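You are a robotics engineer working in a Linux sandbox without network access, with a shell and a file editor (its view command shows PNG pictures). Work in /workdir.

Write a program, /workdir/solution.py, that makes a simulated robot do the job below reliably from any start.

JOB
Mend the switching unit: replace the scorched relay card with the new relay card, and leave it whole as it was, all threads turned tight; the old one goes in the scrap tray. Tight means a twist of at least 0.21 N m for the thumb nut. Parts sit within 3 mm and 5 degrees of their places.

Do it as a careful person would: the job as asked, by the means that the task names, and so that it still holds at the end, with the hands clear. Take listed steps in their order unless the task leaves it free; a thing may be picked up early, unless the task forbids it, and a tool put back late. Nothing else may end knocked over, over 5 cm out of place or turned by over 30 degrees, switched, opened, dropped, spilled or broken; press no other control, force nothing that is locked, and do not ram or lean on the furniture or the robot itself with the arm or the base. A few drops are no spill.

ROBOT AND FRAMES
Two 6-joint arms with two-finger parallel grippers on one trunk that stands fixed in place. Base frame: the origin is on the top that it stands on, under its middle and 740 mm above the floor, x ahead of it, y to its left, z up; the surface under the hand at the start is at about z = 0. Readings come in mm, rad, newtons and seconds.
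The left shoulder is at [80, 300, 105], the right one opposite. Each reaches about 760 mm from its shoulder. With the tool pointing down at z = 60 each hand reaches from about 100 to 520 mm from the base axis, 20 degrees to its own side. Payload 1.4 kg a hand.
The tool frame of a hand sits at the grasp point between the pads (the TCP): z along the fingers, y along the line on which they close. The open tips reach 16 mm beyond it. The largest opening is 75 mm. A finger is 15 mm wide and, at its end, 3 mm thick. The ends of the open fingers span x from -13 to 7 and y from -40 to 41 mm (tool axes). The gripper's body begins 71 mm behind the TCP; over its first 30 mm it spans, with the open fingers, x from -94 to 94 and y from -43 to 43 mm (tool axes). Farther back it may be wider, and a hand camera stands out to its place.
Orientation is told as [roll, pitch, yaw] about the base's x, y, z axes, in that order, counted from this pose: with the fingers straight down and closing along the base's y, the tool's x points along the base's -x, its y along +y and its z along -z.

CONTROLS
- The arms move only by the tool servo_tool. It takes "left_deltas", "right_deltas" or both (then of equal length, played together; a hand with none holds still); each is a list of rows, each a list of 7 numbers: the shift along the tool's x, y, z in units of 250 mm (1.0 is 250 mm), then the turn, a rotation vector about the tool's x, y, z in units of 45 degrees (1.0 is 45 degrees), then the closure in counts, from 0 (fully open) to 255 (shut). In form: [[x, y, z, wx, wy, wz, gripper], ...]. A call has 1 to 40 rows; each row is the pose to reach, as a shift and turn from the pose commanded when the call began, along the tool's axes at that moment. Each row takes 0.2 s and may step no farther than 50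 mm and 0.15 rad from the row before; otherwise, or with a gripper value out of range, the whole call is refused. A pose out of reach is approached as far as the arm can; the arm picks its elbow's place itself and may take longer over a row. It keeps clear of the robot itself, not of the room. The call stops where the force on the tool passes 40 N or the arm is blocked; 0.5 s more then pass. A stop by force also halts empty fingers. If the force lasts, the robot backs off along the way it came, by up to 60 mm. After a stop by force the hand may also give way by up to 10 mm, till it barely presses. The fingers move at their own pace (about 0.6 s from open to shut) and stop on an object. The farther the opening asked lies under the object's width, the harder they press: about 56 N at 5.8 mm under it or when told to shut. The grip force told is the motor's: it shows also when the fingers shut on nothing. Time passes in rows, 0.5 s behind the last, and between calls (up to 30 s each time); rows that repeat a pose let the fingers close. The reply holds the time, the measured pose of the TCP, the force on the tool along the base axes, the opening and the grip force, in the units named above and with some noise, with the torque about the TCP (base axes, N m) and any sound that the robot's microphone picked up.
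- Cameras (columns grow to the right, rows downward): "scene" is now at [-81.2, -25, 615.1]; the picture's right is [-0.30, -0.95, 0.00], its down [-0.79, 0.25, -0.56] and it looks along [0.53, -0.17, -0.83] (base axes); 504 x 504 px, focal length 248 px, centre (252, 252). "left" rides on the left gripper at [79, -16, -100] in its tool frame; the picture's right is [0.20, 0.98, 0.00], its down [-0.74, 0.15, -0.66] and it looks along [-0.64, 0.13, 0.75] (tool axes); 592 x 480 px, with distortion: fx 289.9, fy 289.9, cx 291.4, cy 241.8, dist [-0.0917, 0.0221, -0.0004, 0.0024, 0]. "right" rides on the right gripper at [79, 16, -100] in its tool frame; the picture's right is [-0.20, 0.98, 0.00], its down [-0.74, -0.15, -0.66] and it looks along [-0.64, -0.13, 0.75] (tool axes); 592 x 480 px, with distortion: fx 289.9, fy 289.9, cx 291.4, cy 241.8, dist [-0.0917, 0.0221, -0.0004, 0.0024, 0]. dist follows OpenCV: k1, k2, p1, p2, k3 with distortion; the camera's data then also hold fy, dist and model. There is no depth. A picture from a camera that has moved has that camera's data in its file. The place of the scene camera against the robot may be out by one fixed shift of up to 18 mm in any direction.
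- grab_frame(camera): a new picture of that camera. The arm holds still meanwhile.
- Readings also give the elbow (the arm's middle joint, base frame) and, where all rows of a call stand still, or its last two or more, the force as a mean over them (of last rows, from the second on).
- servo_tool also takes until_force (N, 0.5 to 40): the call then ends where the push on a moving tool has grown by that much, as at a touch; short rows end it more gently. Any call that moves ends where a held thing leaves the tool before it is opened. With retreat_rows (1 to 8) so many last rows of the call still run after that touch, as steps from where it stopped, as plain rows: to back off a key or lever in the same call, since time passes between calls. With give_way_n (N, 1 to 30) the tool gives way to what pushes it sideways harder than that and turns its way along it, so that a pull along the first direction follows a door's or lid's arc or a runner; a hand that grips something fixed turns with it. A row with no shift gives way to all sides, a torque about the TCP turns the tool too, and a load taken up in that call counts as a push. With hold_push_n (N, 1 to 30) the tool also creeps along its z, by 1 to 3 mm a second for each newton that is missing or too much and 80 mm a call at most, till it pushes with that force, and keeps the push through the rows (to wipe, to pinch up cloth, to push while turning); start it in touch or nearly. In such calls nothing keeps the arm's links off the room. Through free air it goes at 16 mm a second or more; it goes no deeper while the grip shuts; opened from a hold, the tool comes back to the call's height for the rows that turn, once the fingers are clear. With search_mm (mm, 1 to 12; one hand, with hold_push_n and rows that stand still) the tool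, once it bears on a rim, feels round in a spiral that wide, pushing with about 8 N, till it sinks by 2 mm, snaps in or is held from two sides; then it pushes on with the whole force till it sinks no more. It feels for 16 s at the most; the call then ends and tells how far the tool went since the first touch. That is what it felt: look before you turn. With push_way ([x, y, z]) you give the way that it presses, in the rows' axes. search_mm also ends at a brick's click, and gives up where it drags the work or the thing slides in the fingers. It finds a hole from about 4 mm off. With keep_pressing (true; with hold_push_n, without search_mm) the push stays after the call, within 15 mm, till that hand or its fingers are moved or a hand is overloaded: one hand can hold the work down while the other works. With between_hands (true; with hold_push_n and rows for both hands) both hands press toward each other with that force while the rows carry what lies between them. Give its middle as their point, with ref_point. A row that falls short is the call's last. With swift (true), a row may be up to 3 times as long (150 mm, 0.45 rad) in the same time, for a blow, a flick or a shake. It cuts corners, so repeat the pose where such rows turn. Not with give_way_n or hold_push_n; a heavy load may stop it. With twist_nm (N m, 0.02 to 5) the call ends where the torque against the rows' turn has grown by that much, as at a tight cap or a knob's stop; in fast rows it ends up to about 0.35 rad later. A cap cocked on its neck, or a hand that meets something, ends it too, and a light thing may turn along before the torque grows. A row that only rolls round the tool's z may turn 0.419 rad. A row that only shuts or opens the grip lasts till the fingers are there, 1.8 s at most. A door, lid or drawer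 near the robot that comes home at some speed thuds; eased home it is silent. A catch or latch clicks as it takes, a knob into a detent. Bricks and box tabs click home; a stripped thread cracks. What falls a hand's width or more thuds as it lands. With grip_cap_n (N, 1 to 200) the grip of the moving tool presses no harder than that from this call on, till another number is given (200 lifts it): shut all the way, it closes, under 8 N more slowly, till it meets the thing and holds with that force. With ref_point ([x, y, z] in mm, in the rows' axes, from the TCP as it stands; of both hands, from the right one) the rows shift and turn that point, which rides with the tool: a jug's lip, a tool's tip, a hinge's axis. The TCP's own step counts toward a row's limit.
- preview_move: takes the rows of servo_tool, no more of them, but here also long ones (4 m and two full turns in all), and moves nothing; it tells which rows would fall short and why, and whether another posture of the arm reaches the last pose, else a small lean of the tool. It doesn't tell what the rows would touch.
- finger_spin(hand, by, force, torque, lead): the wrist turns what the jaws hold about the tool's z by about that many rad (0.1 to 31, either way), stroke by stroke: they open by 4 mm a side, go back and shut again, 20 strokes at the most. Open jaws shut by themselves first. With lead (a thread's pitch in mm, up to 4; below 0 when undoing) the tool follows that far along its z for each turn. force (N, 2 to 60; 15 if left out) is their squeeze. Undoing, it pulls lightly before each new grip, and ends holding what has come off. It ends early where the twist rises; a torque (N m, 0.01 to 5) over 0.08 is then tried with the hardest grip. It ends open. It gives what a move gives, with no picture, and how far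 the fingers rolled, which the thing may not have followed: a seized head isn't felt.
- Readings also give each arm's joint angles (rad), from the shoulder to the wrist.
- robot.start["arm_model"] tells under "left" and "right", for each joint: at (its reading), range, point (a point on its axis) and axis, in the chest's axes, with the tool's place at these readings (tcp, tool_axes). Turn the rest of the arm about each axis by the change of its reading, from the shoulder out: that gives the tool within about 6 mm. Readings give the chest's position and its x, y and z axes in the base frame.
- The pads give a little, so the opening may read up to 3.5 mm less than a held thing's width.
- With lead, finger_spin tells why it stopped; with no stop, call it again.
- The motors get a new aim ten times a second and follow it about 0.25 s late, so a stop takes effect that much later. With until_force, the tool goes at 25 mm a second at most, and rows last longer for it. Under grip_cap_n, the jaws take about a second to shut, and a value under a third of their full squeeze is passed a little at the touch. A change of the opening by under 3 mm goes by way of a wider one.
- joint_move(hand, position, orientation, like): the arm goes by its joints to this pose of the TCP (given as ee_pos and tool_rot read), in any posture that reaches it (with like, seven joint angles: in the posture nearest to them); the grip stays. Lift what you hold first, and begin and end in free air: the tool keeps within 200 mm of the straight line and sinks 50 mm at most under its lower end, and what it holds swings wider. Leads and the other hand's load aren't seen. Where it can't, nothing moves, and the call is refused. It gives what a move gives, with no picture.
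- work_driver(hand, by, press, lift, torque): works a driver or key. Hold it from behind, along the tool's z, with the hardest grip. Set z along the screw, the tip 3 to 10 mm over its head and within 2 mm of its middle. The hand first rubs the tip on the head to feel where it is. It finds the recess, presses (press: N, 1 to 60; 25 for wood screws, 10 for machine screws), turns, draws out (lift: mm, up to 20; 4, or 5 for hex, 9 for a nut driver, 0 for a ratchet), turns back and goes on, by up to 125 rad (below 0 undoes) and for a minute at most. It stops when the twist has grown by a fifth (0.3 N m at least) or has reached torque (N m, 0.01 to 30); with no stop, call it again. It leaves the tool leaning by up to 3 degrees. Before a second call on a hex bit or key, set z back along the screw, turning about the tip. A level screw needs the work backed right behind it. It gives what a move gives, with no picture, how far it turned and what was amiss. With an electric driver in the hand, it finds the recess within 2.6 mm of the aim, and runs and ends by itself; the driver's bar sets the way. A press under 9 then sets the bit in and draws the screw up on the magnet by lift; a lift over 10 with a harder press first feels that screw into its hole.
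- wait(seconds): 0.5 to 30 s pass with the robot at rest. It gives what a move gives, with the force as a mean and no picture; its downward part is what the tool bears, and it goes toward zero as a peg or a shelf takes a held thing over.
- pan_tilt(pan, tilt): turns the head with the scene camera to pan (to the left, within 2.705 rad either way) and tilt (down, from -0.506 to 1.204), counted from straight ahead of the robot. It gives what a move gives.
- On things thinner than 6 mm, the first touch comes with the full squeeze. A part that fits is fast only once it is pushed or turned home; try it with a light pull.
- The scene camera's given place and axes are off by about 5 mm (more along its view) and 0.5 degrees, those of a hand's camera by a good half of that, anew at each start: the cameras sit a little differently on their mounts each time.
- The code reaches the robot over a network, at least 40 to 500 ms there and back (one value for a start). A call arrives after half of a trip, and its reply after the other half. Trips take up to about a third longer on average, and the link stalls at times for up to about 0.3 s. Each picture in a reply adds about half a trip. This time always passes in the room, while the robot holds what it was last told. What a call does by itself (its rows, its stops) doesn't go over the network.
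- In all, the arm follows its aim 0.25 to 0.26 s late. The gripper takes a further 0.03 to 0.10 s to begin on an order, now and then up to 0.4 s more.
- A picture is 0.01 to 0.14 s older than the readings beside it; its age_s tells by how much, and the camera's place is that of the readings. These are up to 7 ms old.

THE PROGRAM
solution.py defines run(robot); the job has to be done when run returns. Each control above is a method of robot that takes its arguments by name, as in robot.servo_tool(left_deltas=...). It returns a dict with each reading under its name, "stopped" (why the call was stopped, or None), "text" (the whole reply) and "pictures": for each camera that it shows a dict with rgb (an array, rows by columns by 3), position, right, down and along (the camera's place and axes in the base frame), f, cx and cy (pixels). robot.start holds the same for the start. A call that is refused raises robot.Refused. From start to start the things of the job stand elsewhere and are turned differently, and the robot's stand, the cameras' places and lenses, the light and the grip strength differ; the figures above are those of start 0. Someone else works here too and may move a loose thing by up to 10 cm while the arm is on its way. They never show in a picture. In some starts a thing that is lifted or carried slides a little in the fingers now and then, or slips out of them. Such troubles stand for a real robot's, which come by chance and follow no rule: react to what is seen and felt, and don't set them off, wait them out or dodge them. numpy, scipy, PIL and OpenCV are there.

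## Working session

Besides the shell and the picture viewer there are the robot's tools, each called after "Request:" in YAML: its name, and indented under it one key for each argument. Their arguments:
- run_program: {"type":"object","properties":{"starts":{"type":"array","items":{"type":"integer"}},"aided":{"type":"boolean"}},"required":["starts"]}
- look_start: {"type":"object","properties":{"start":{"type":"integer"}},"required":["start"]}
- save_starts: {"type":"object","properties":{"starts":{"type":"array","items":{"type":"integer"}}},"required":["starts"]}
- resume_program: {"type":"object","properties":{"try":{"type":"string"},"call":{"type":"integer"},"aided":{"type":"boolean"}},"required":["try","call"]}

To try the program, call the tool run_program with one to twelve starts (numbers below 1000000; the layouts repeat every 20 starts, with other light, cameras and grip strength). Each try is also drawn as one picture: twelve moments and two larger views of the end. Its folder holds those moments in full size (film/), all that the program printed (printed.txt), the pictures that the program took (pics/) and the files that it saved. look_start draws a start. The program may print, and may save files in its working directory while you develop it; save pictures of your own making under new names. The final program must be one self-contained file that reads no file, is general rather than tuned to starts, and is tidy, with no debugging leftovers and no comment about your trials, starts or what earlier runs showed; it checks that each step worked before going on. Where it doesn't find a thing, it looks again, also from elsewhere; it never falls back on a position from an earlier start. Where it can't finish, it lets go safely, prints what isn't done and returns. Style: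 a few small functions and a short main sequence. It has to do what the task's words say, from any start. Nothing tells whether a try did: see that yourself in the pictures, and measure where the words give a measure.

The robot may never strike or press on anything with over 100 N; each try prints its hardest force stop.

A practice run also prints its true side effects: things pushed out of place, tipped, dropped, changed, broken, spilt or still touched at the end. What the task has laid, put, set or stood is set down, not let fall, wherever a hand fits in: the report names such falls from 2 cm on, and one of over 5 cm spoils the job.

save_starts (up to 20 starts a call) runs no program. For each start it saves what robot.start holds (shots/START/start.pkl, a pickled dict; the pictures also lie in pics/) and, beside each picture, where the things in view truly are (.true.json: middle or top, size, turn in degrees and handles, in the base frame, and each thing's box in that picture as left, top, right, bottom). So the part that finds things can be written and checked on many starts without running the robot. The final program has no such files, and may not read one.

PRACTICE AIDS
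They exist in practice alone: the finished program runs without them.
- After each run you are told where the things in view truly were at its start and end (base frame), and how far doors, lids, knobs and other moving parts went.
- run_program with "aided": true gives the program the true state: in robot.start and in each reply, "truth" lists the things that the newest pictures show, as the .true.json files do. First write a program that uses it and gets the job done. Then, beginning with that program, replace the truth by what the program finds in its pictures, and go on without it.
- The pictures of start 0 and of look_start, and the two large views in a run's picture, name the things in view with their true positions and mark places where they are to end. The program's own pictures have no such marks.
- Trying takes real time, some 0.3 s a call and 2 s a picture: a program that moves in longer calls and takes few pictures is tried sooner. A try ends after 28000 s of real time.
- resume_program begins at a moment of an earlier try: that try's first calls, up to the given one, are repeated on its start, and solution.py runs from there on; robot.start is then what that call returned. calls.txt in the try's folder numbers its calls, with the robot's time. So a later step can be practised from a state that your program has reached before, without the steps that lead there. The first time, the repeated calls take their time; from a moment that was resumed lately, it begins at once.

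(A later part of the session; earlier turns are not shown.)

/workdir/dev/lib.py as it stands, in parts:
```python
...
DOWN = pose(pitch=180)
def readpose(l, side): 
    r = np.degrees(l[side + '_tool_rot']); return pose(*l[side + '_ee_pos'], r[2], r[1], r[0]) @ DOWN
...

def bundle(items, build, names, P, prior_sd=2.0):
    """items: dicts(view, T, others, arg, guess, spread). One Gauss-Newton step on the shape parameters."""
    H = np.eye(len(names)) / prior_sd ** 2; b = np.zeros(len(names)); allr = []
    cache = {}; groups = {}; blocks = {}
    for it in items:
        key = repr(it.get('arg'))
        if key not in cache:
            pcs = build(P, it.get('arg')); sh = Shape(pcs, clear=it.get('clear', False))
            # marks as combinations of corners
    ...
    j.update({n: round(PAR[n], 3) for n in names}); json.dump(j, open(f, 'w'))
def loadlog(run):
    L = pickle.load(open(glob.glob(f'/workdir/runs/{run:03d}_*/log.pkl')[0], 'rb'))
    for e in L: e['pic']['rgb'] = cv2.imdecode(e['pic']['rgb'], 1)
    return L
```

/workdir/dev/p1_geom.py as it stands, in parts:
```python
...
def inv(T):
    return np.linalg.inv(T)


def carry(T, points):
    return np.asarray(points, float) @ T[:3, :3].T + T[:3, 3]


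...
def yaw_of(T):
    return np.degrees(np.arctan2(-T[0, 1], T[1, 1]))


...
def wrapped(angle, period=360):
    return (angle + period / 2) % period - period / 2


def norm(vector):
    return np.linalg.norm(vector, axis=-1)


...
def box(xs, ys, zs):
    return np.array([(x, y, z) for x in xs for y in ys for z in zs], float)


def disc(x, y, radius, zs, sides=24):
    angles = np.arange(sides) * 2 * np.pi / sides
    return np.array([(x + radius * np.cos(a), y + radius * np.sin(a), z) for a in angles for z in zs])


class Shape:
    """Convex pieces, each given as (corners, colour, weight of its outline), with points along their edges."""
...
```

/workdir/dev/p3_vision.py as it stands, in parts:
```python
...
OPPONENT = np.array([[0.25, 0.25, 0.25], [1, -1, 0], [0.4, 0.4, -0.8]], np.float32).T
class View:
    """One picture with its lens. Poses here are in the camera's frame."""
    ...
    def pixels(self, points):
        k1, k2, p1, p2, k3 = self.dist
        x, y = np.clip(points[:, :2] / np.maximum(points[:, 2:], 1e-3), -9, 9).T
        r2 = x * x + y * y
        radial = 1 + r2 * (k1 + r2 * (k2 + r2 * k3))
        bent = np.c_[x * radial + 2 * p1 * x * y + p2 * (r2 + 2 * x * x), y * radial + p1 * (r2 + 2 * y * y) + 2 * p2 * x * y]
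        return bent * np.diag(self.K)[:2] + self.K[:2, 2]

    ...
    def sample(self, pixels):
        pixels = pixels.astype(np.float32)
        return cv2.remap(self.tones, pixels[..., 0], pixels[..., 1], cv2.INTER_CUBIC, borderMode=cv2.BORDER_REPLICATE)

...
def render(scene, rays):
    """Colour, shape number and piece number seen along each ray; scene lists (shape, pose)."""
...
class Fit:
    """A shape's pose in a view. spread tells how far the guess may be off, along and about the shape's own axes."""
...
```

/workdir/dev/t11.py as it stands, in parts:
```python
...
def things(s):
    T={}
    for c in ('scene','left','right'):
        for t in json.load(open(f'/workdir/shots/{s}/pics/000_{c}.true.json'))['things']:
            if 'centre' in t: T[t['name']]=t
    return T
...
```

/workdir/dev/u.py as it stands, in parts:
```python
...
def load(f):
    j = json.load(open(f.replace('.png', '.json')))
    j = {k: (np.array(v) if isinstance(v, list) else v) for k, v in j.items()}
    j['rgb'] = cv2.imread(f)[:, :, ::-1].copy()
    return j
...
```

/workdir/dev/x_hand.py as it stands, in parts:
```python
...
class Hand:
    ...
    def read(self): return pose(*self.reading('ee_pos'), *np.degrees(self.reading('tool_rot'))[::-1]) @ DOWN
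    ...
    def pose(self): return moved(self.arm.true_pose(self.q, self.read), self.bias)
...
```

View /workdir/pics/b.png

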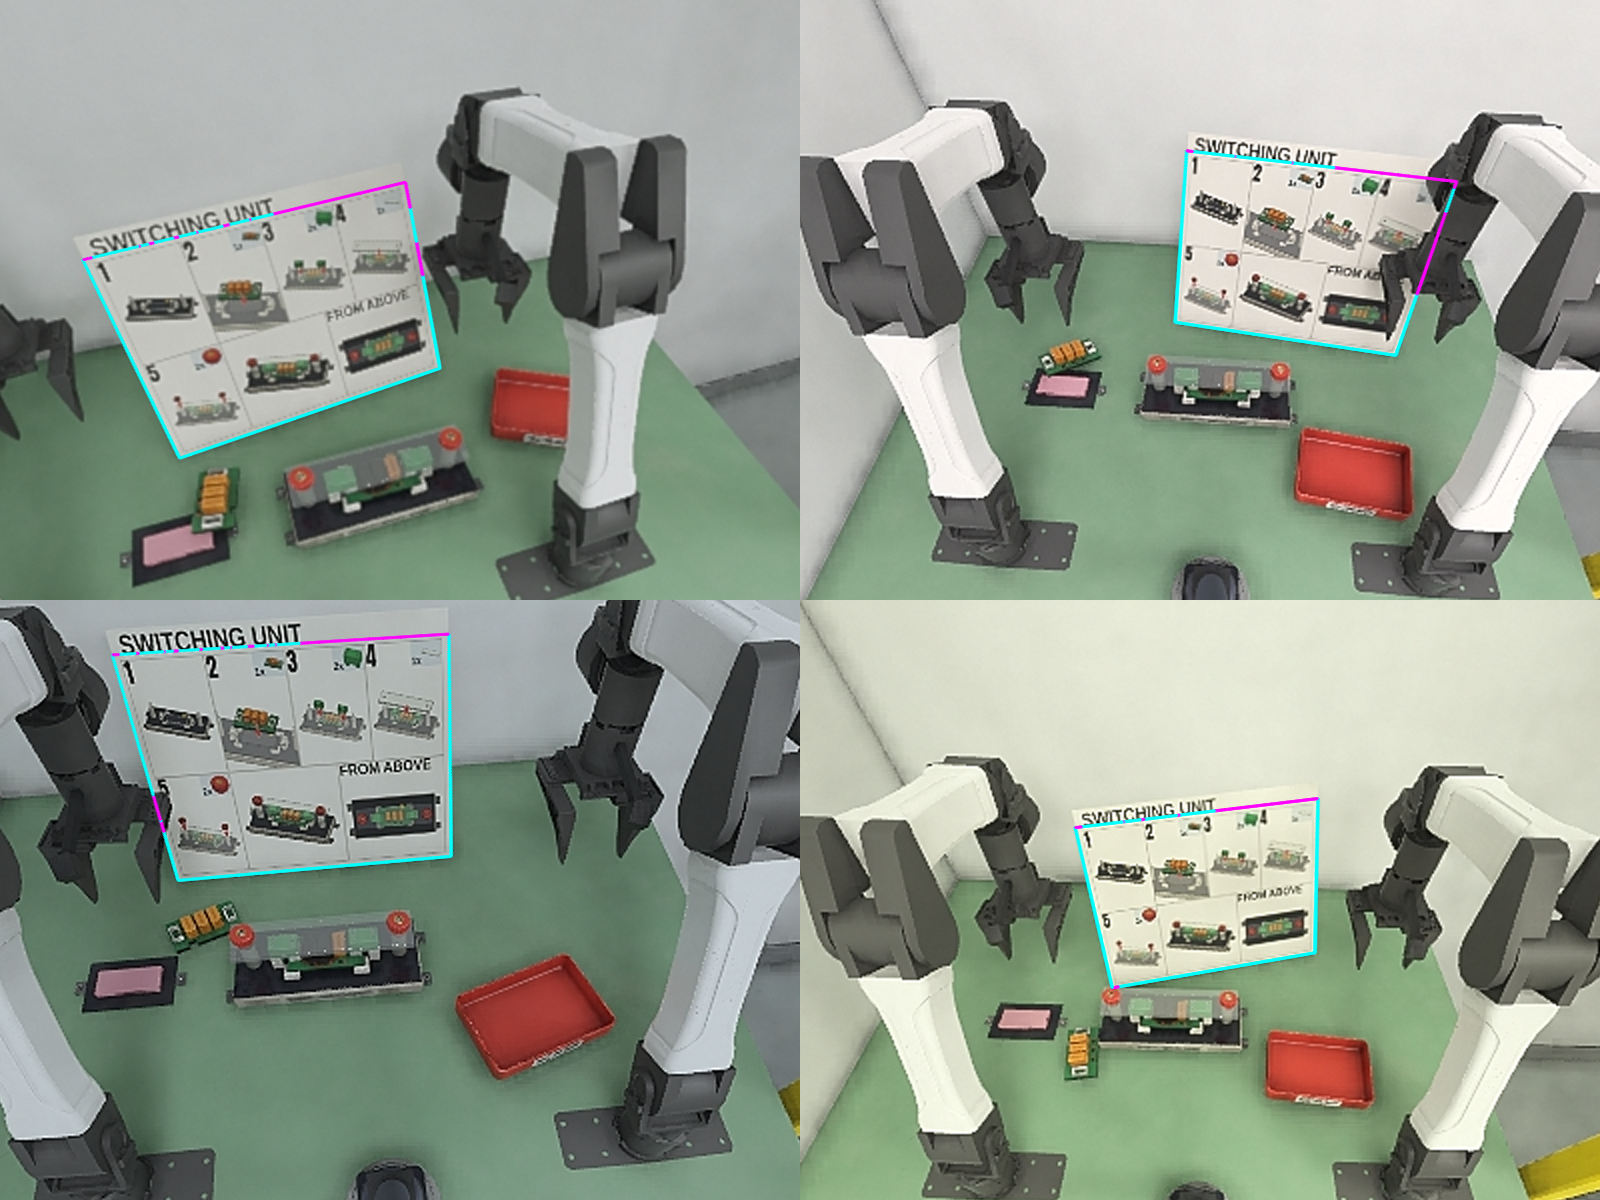

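```bash
cd /workdir/dev; cat > p2_models.py <<'E'
BENCH, BLACK, WHITE, STEEL, GLASS = (120, 155, 120), (42, 42, 50), (210, 205, 200), (150, 148, 140), (185, 188, 195)
RED, BRASS, GREEN, ORANGE, YELLOW = (200, 55, 45), (200, 170, 80), (45, 125, 70), (220, 150, 55), (190, 165, 40)
SOOT, SHADE, FINGER = (45, 35, 30), (20, 35, 28), (62, 62, 60)
STUD_Y, STUD_TOP = 98, 85
TIP = 14.8  # the fingertips' reach beyond the TCP


def placed(pieces, T):
    return [(carry(T, corners), colour, weight) for corners, colour, weight in pieces]


def unit_pieces():
    """The bare unit, long side along y: base, plate, the card's key, pillars, studs, sockets and corner brackets."""
    pieces = [(box((-53.3, 53.3), (-123.3, 123.3), (0, 20.3)), STEEL, 0),
              (box((-52.3, 52.3), (-122.3, 122.3), (20.3, 23.8)), BLACK, 1),
              (box((22, 33), (-29.1, -19), (23.8, 34.5)), YELLOW, 1)]
    for end in (-1, 1):
        pieces += [(disc(0, end * STUD_Y, 10, (23.8, 64)), STEEL, 0.7),
                   (disc(0, end * STUD_Y, 4, (64, STUD_TOP), 12), STEEL, 0.5),
                   (box((-12.3, 12.3), (end * 57.2, end * 71), (23.8, 43.1)), WHITE, 1)]
        for side in (-1, 1):
            pieces += [(box((side * 32.5, side * 28.1), (end * 36.2, end * 55.4), (23.8, 34.5)), WHITE, 1),
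                       (box((side * 32.5, side * 14.1), (end * 51, end * 55.4), (23.8, 34.5)), WHITE, 1)]
    return pieces


def card_pieces(scorched=False):
    """A relay card: the board with its notch, three relays with their chips, and two sockets."""
    pieces = [(box(xs, ys, zs), colour, 1) for zs, colour in (((0, 5.9), SHADE), ((5.9, 7.3), GREEN))
              for xs, ys in (((-27.2, 20.2), (-50.1, 50.1)), ((20.2, 27.2), (-50.1, -30.2)), ((20.2, 27.2), (-18, 50.1)))]
    for y in (-19.1, 0, 19.1):
        pieces += [(box((-12, 16), (y - 7.3, y + 7.3), (7.3, 22.5)), SOOT if scorched and y >= 0 else ORANGE, 1),
                   (box((-22.7, -18), (y - 2.4, y + 3.2), (7.3, 8)), BLACK, 0 if scorched else 1)]
    for y in (-47, 33.2):
        pieces += [(box(xs, y + np.array(ys), (7.3, 13.3)), WHITE, 1) for xs, ys in
                   (((-12, 12), (0, 1.9)), ((-12, 12), (11.9, 13.8)), ((-12, -10.1), (0, 13.8)), ((10.1, 12), (0, 13.8)))]
    return pieces + [(disc(0, 8, 25, (7.3, 7.4)), SOOT, 0)] * scorched


def plug_pieces():
    body = [(box((-11.6, 11.6), (-18.5, 18.5), (7.8, 26)), GREEN, 1)]
    tongues = [(box((-9, 9), (y - 3.5, y + 3.5), (0, 7.8)), GREEN, 0.5) for y in (-12, 12)]
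    return body + tongues + [(disc(x, y, 2.3, (26, 26.1), 10), WHITE, 1) for x in (-6, 0, 6) for y in (-12, 12)]


def guard_pieces():
    return [(box((-28, 28), (-116, 116), (0, 8)), GLASS, 1)]


def nut_pieces():
    return [(disc(0, 0, 14.3, (4.3, 14), 36), RED, 1), (disc(0, 0, 10.8, (0, 4.3)), RED, 0.3),
            (disc(0, 0, 6, (14, 14.1)), BRASS, 1), (disc(0, 0, 4.2, (14.1, 14.2)), SOOT, 0.5)]


def tray_pieces():
    return [(np.vstack([disc(x, y, 10, (0, 30), 12) for x in (-50, 50) for y in (-75, 75)]), RED, 1)]


def leaflet_pieces(height):
    """The leaflet's face, which leans back, up to this height."""
    return [(np.vstack([box((0.58 * z, 0.58 * z + 4), (-211, 211), (z,)) for z in (0, height)]), WHITE, 1)]


def finger_pieces(opening, sign):
    """The two fingers and the gripper's body in the tool's frame; the hands are mirror images."""
    pieces = []
    for side, root, thickness, slope in ((sign, -49.3, 23.1, 0.898), (-sign, -54.4, 25.4, 0.848)):
        levels = [(TIP, 6.03, 0.1, 2.89), (-10.7, 5.56, 0.66, 7.75), (root, 6.1, 3.6, thickness),
                  (-58, 6.1, 3.9, thickness), (-72, 6.1, 3.9, thickness)]
        rings = [box((front, -5.69 - slope * (TIP - z)), side * (opening / 2 + np.array([inner, outer])), (z,))
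                 for z, front, inner, outer in levels]
        pieces += [(np.vstack(rings[k:k + 2]), FINGER, weight) for k, weight in enumerate((3, 1, 0.5, 0))]
    return pieces + [(box((-90, 8), (-62, 62), (-110, -64)), FINGER, 0)]


E
cat > p3b_chart.py <<'E'
class Chart:
    """The bench from above, as one view shows it."""
    CELL = 3
    GRID = np.stack(np.meshgrid(np.arange(0, 760, CELL), np.arange(-600, 600, CELL), [0], indexing="ij"), -1)[:, :, 0]

    def __init__(self, view):
        self.view = view
        self.rays = carry(inv(view.place), self.GRID)
        self.tones = view.sample(view.pixels(self.rays.reshape(-1, 3)).reshape(*self.GRID.shape[:2], 2))

    def cells(self, points):
        return np.rint((points[..., :2] - self.GRID[0, 0, :2]) / self.CELL).astype(np.int32)

    def outline(self, shape, T):
        """The cells behind the shape's corners."""
        eye, points = self.view.place[:3, 3], carry(T, shape.corners)
        return self.cells(eye + (points - eye) * eye[2] / (eye[2] - points[:, 2:]))

    def hidden(self, scene):
        mask = np.zeros(self.GRID.shape[:2], np.uint8)
        for shape, T in scene:
            cv2.fillConvexPoly(mask, cv2.convexHull(self.outline(shape, T)[:, ::-1].copy()), 1)
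        return mask > 0

    def room(self):
        """For each cell, how far the bare bench extends around it."""
        shade, hue = self.tones[..., 0], self.tones[..., 1:] / np.maximum(self.tones[..., :1], 1)
        green = (hue[..., 0] < -0.1) & (self.GRID[..., 0] < 400) & (np.abs(self.GRID[..., 1]) < 400)
        bare = (norm(hue - np.median(hue[green], axis=0)) < 0.15) & (shade > 0.55 * np.median(shade[green]))
        return ndimage.distance_transform_edt(np.pad(ndimage.median_filter(bare, 3)[1:-1, 1:-1], 1)) * self.CELL

    def likeness(self, shape, T):
        """For each cell, how much the bench looks as if the shape stood there, turned as in T."""
        outline, origin = self.outline(shape, T), self.cells(T[:3, 3])
        low, high = np.maximum(outline.min(0) - 4, 0), outline.max(0) + 5
        rays = self.rays[low[0]:high[0], low[1]:high[1]]
        colour, owner, _ = render([(shape, inv(self.view.place) @ T)], rays.reshape(-1, 3))
        pattern = cv2.GaussianBlur(colour.reshape(rays.shape).astype(np.float32) @ OPPONENT, (0, 0), 1)
        mask = ndimage.binary_dilation(owner.reshape(rays.shape[:2]) == 0, iterations=4).astype(np.uint8)
        padded = cv2.copyMakeBorder(self.tones, origin[0] - low[0], high[0] - origin[0],
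                                    origin[1] - low[1], high[1] - origin[1], cv2.BORDER_REFLECT)
        score = cv2.matchTemplate(padded, pattern, cv2.TM_CCOEFF_NORMED, mask=mask)
        return np.where(np.abs(score) <= 1, score, 0)[:self.GRID.shape[0], :self.GRID.shape[1]]

    def candidates(self, shape, poses, allowed, count=3):
        """The likeliest places of the shape as (likeness, pose), best first."""
        scores = np.array([self.likeness(shape, T) for T in poses])
        best, found = scores.max(0) * allowed, []
        for _ in range(count):
            cell = np.unravel_index(best.argmax(), best.shape)
            T = poses[scores[:, cell[0], cell[1]].argmax()].copy()
            T[:2, 3] = self.GRID[cell][:2]
            found.append((best[cell], T))
            best[norm(self.GRID - self.GRID[cell]) < 25] = 0
        return found


E
cat > lib2.py <<'E'
import os, pickle, glob, json, sys, time
os.environ['OMP_NUM_THREADS']=os.environ['OPENBLAS_NUM_THREADS']='1'
_d = os.path.dirname(os.path.abspath(__file__))
for _f in sorted(glob.glob(_d+'/p[0-9]*.py'), key=lambda f: f.replace('_', ' ')):
    exec(compile(open(_f).read(), _f, 'exec'))
np.set_printoptions(precision=2, suppress=True, linewidth=200, legacy='1.25')
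_s=open(_d+'/lib.py').read()
exec(_s[_s.index('def readpose'):_s.index('def bundle')]); exec(_s[_s.index('def loadlog'):])
def things(s):
    T={}
    for c in ('scene','left','right'):
        for t in json.load(open(f'/workdir/shots/{s}/pics/000_{c}.true.json'))['things']:
            if 'centre' in t: T[t['name']]=t
    return T
E
cat > t12.py <<'E'
from lib2 import *
W=unit_pieces()+placed(card_pieces(True),pose(z=30))+[(box((-28,28),(-116,116),(64,72)),(125,130,130),0)]
for e in (-1,1): W+=placed(nut_pieces(),pose(0,98*e,72))
W=Shape([p for p in W if np.ptp(p[0],axis=0).max()>25]); C=Shape(card_pieces()); TR=Shape(tray_pieces()); LF=Shape(leaflet_pieces(60))
for s in range(int(sys.argv[1]),20,2):
    t0=time.time()
    st=pickle.load(open(f'/workdir/shots/{s}/start.pkl','rb')); v=View(st['pictures']['scene']); T=things(s); ch=Chart(v); sc=[]; out=f'{s}'
    for name,sh,near,yaws in (('clear guard',W,(300,0),range(-90,90,6)),('leaflet',LF,(450,0),range(-45,45,3)),('scrap tray',TR,(300,0),range(-90,90,10)),('relay card',C,(300,0),range(-90,90,10))):
        c=ch.candidates(sh,[pose(*near,0,y) for y in yaws],~ch.hidden(sc))
        f=Fit(v,sh,inv(v.place)@c[0][1],[6,6,.1,.1,.1,5]); P=v.place@f.pose
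        sc.append((sh if sh is not LF else Shape(leaflet_pieces(265)),P))
        if sh is LF: P=P@pose(94)
        if name in T: out+=' | %s %.2f %.2f q%.2f '%(name[:4],c[0][0],c[1][0],f.quality)+str((P[:2,3]-T[name]['centre'][:2]).round())+' %.0f'%wrapped(yaw_of(P)-90-T[name]['yaw'],180)
    print(out,'%.1fs'%(time.time()-t0))
E
python3 t12.py 0 > o0 & python3 t12.py 1 > o1; wait; cat o0 o1
```

```text
0 | clea 0.78 0.46 q0.87 [12. -2.] 0 | leaf 0.41 0.39 q0.09 [-186.  536.] -35 | scra 0.59 0.57 q0.38 [ 0. 32.] 90 | rela 0.84 0.60 q0.56 [16.  0.] -3 5.6s
2 | clea 0.79 0.41 q0.92 [12. -4.] 0 | leaf 0.42 0.41 q0.31 [-13. -10.] -9 | scra 0.87 0.64 q0.87 [13. -9.] 1 | rela 0.76 0.42 q0.80 [10. -3.] 2 5.5s
4 | clea 0.77 0.42 q0.88 [  8. -11.] 0 | leaf 0.47 0.42 q0.30 [-133.  523.] -39 | scra 0.37 0.35 q0.50 [  9. -16.] 0 | rela 0.84 0.50 q0.74 [ 3. -9.] 1 5.7s
6 | clea 0.81 0.43 q0.89 [-4. -4.] 0 | leaf 0.46 0.45 q0.26 [-322.  422.] -47 | scra 0.85 0.60 q0.84 [ -2. -13.] 0 | rela 0.85 0.46 q0.71 [-9.  1.] -0 5.5s
8 | clea 0.78 0.40 q0.83 [11. -8.] 0 | leaf 0.43 0.43 q0.30 [-14. -10.] -7 | scra 0.86 0.61 q0.87 [ 13. -12.] 0 | rela 0.88 0.52 q0.77 [ 9. -7.] 2 5.6s
10 | clea 0.77 0.43 q0.89 [-2.  3.] -0 | leaf 0.47 0.42 q0.27 [-314.  396.] -49 | scra 0.88 0.59 q0.86 [-4. -3.] -0 | rela 0.87 0.55 q0.74 [-0.  8.] -0 5.5s
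12 | clea 0.81 0.44 q0.90 [ 0. 10.] 0 | leaf 0.45 0.42 q0.28 [-284.  560.] -51 | scra 0.73 0.60 q0.68 [2. 4.] 1 | rela 0.82 0.52 q0.67 [-1. 16.] 3 5.5s
14 | clea 0.81 0.43 q0.85 [ 5. 13.] -0 | leaf 0.52 0.43 q0.28 [-202.  470.] -51 | scra 0.83 0.63 q0.82 [ 6. 12.] -0 | rela 0.79 0.59 q0.70 [ 8. 15.] -6 5.2s
16 | clea 0.80 0.43 q0.83 [ 8. 13.] 0 | leaf 0.43 0.41 q0.31 [-12.   3.] -9 | scra 0.82 0.56 q0.76 [10.  6.] 0 | rela 0.75 0.46 q0.63 [10. 19.] -10 5.2s
18 | clea 0.81 0.45 q0.82 [ -6. -16.] -0 | leaf 0.43 0.42 q0.30 [-235.  571.] -48 | scra 0.81 0.61 q0.81 [ -5. -24.] 0 | rela 0.87 0.48 q0.63 [ -4. -13.] -0 5.3s
1 | clea 0.82 0.40 q0.88 [5. 7.] -0 | leaf 0.49 0.41 q0.30 [-260.  583.] -43 | scra 0.85 0.60 q0.84 [6. 5.] 0 | rela 0.83 0.43 q0.72 [ 8. 10.] -3 5.3s
3 | clea 0.78 0.39 q0.86 [ 4. 12.] -1 | leaf 0.51 0.43 q0.30 [-255.  461.] -66 | scra 0.86 0.61 q0.85 [ 2. 12.] -1 | rela 0.85 0.50 q0.58 [ 5. 16.] 4 5.4s
5 | clea 0.79 0.48 q0.73 [21.  1.] -0 | leaf 0.41 0.39 q0.23 [-251.  566.] -8 | scra 0.61 0.55 q0.41 [11. 29.] 90 | rela 0.90 0.54 q0.65 [18.  9.] -0 5.9s
7 | clea 0.78 0.39 q0.86 [  7. -12.] 0 | leaf 0.43 0.40 q0.27 [-244.  324.] -55 | scra 0.87 0.62 q0.86 [ 10. -17.] -0 | rela 0.43 0.43 q0.13 [  -5. -596.] 13 5.6s
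9 | clea 0.83 0.40 q0.87 [10.  5.] -0 | leaf 0.51 0.42 q0.27 [-193.  418.] -41 | scra 0.81 0.58 q0.54 [7. 4.] 0 | rela 0.70 0.43 q0.53 [10. 10.] -3 5.6s
11 | clea 0.78 0.45 q0.92 [-0.  8.] 0 | leaf 0.43 0.39 q0.33 [-177.  511.] -63 | scra 0.62 0.53 q0.63 [4. 3.] -0 | rela 0.85 0.52 q0.69 [-0. 11.] 0 5.9s
13 | clea 0.78 0.43 q0.76 [ 1. -7.] 0 | leaf 0.49 0.41 q0.29 [-319.  492.] -42 | scra 0.83 0.63 q0.83 [  7. -16.] 0 | rela 0.80 0.48 q0.60 [-1.  3.] 3 5.7s
15 | clea 0.80 0.43 q0.90 [4. 2.] -0 | leaf 0.40 0.40 q0.29 [-258.  386.] -70 | scra 0.85 0.63 q0.87 [ 1. -2.] -0 | rela 0.80 0.46 q0.59 [13. 14.] -3 5.5s
17 | clea 0.80 0.40 q0.92 [-10.  -0.] 0 | leaf 0.51 0.45 q0.27 [-319.  505.] -43 | scra 0.83 0.62 q0.88 [-8. -6.] -0 | rela 0.87 0.45 q0.80 [-14.   5.] 2 5.6s
19 | clea 0.82 0.40 q0.91 [ 3. -3.] 0 | leaf 0.47 0.38 q0.24 [-234.  497.] -37 | scra 0.82 0.59 q0.87 [ 8. -9.] 1 | rela 0.83 0.47 q0.70 [ 2. -1.] -0 5.5s
```

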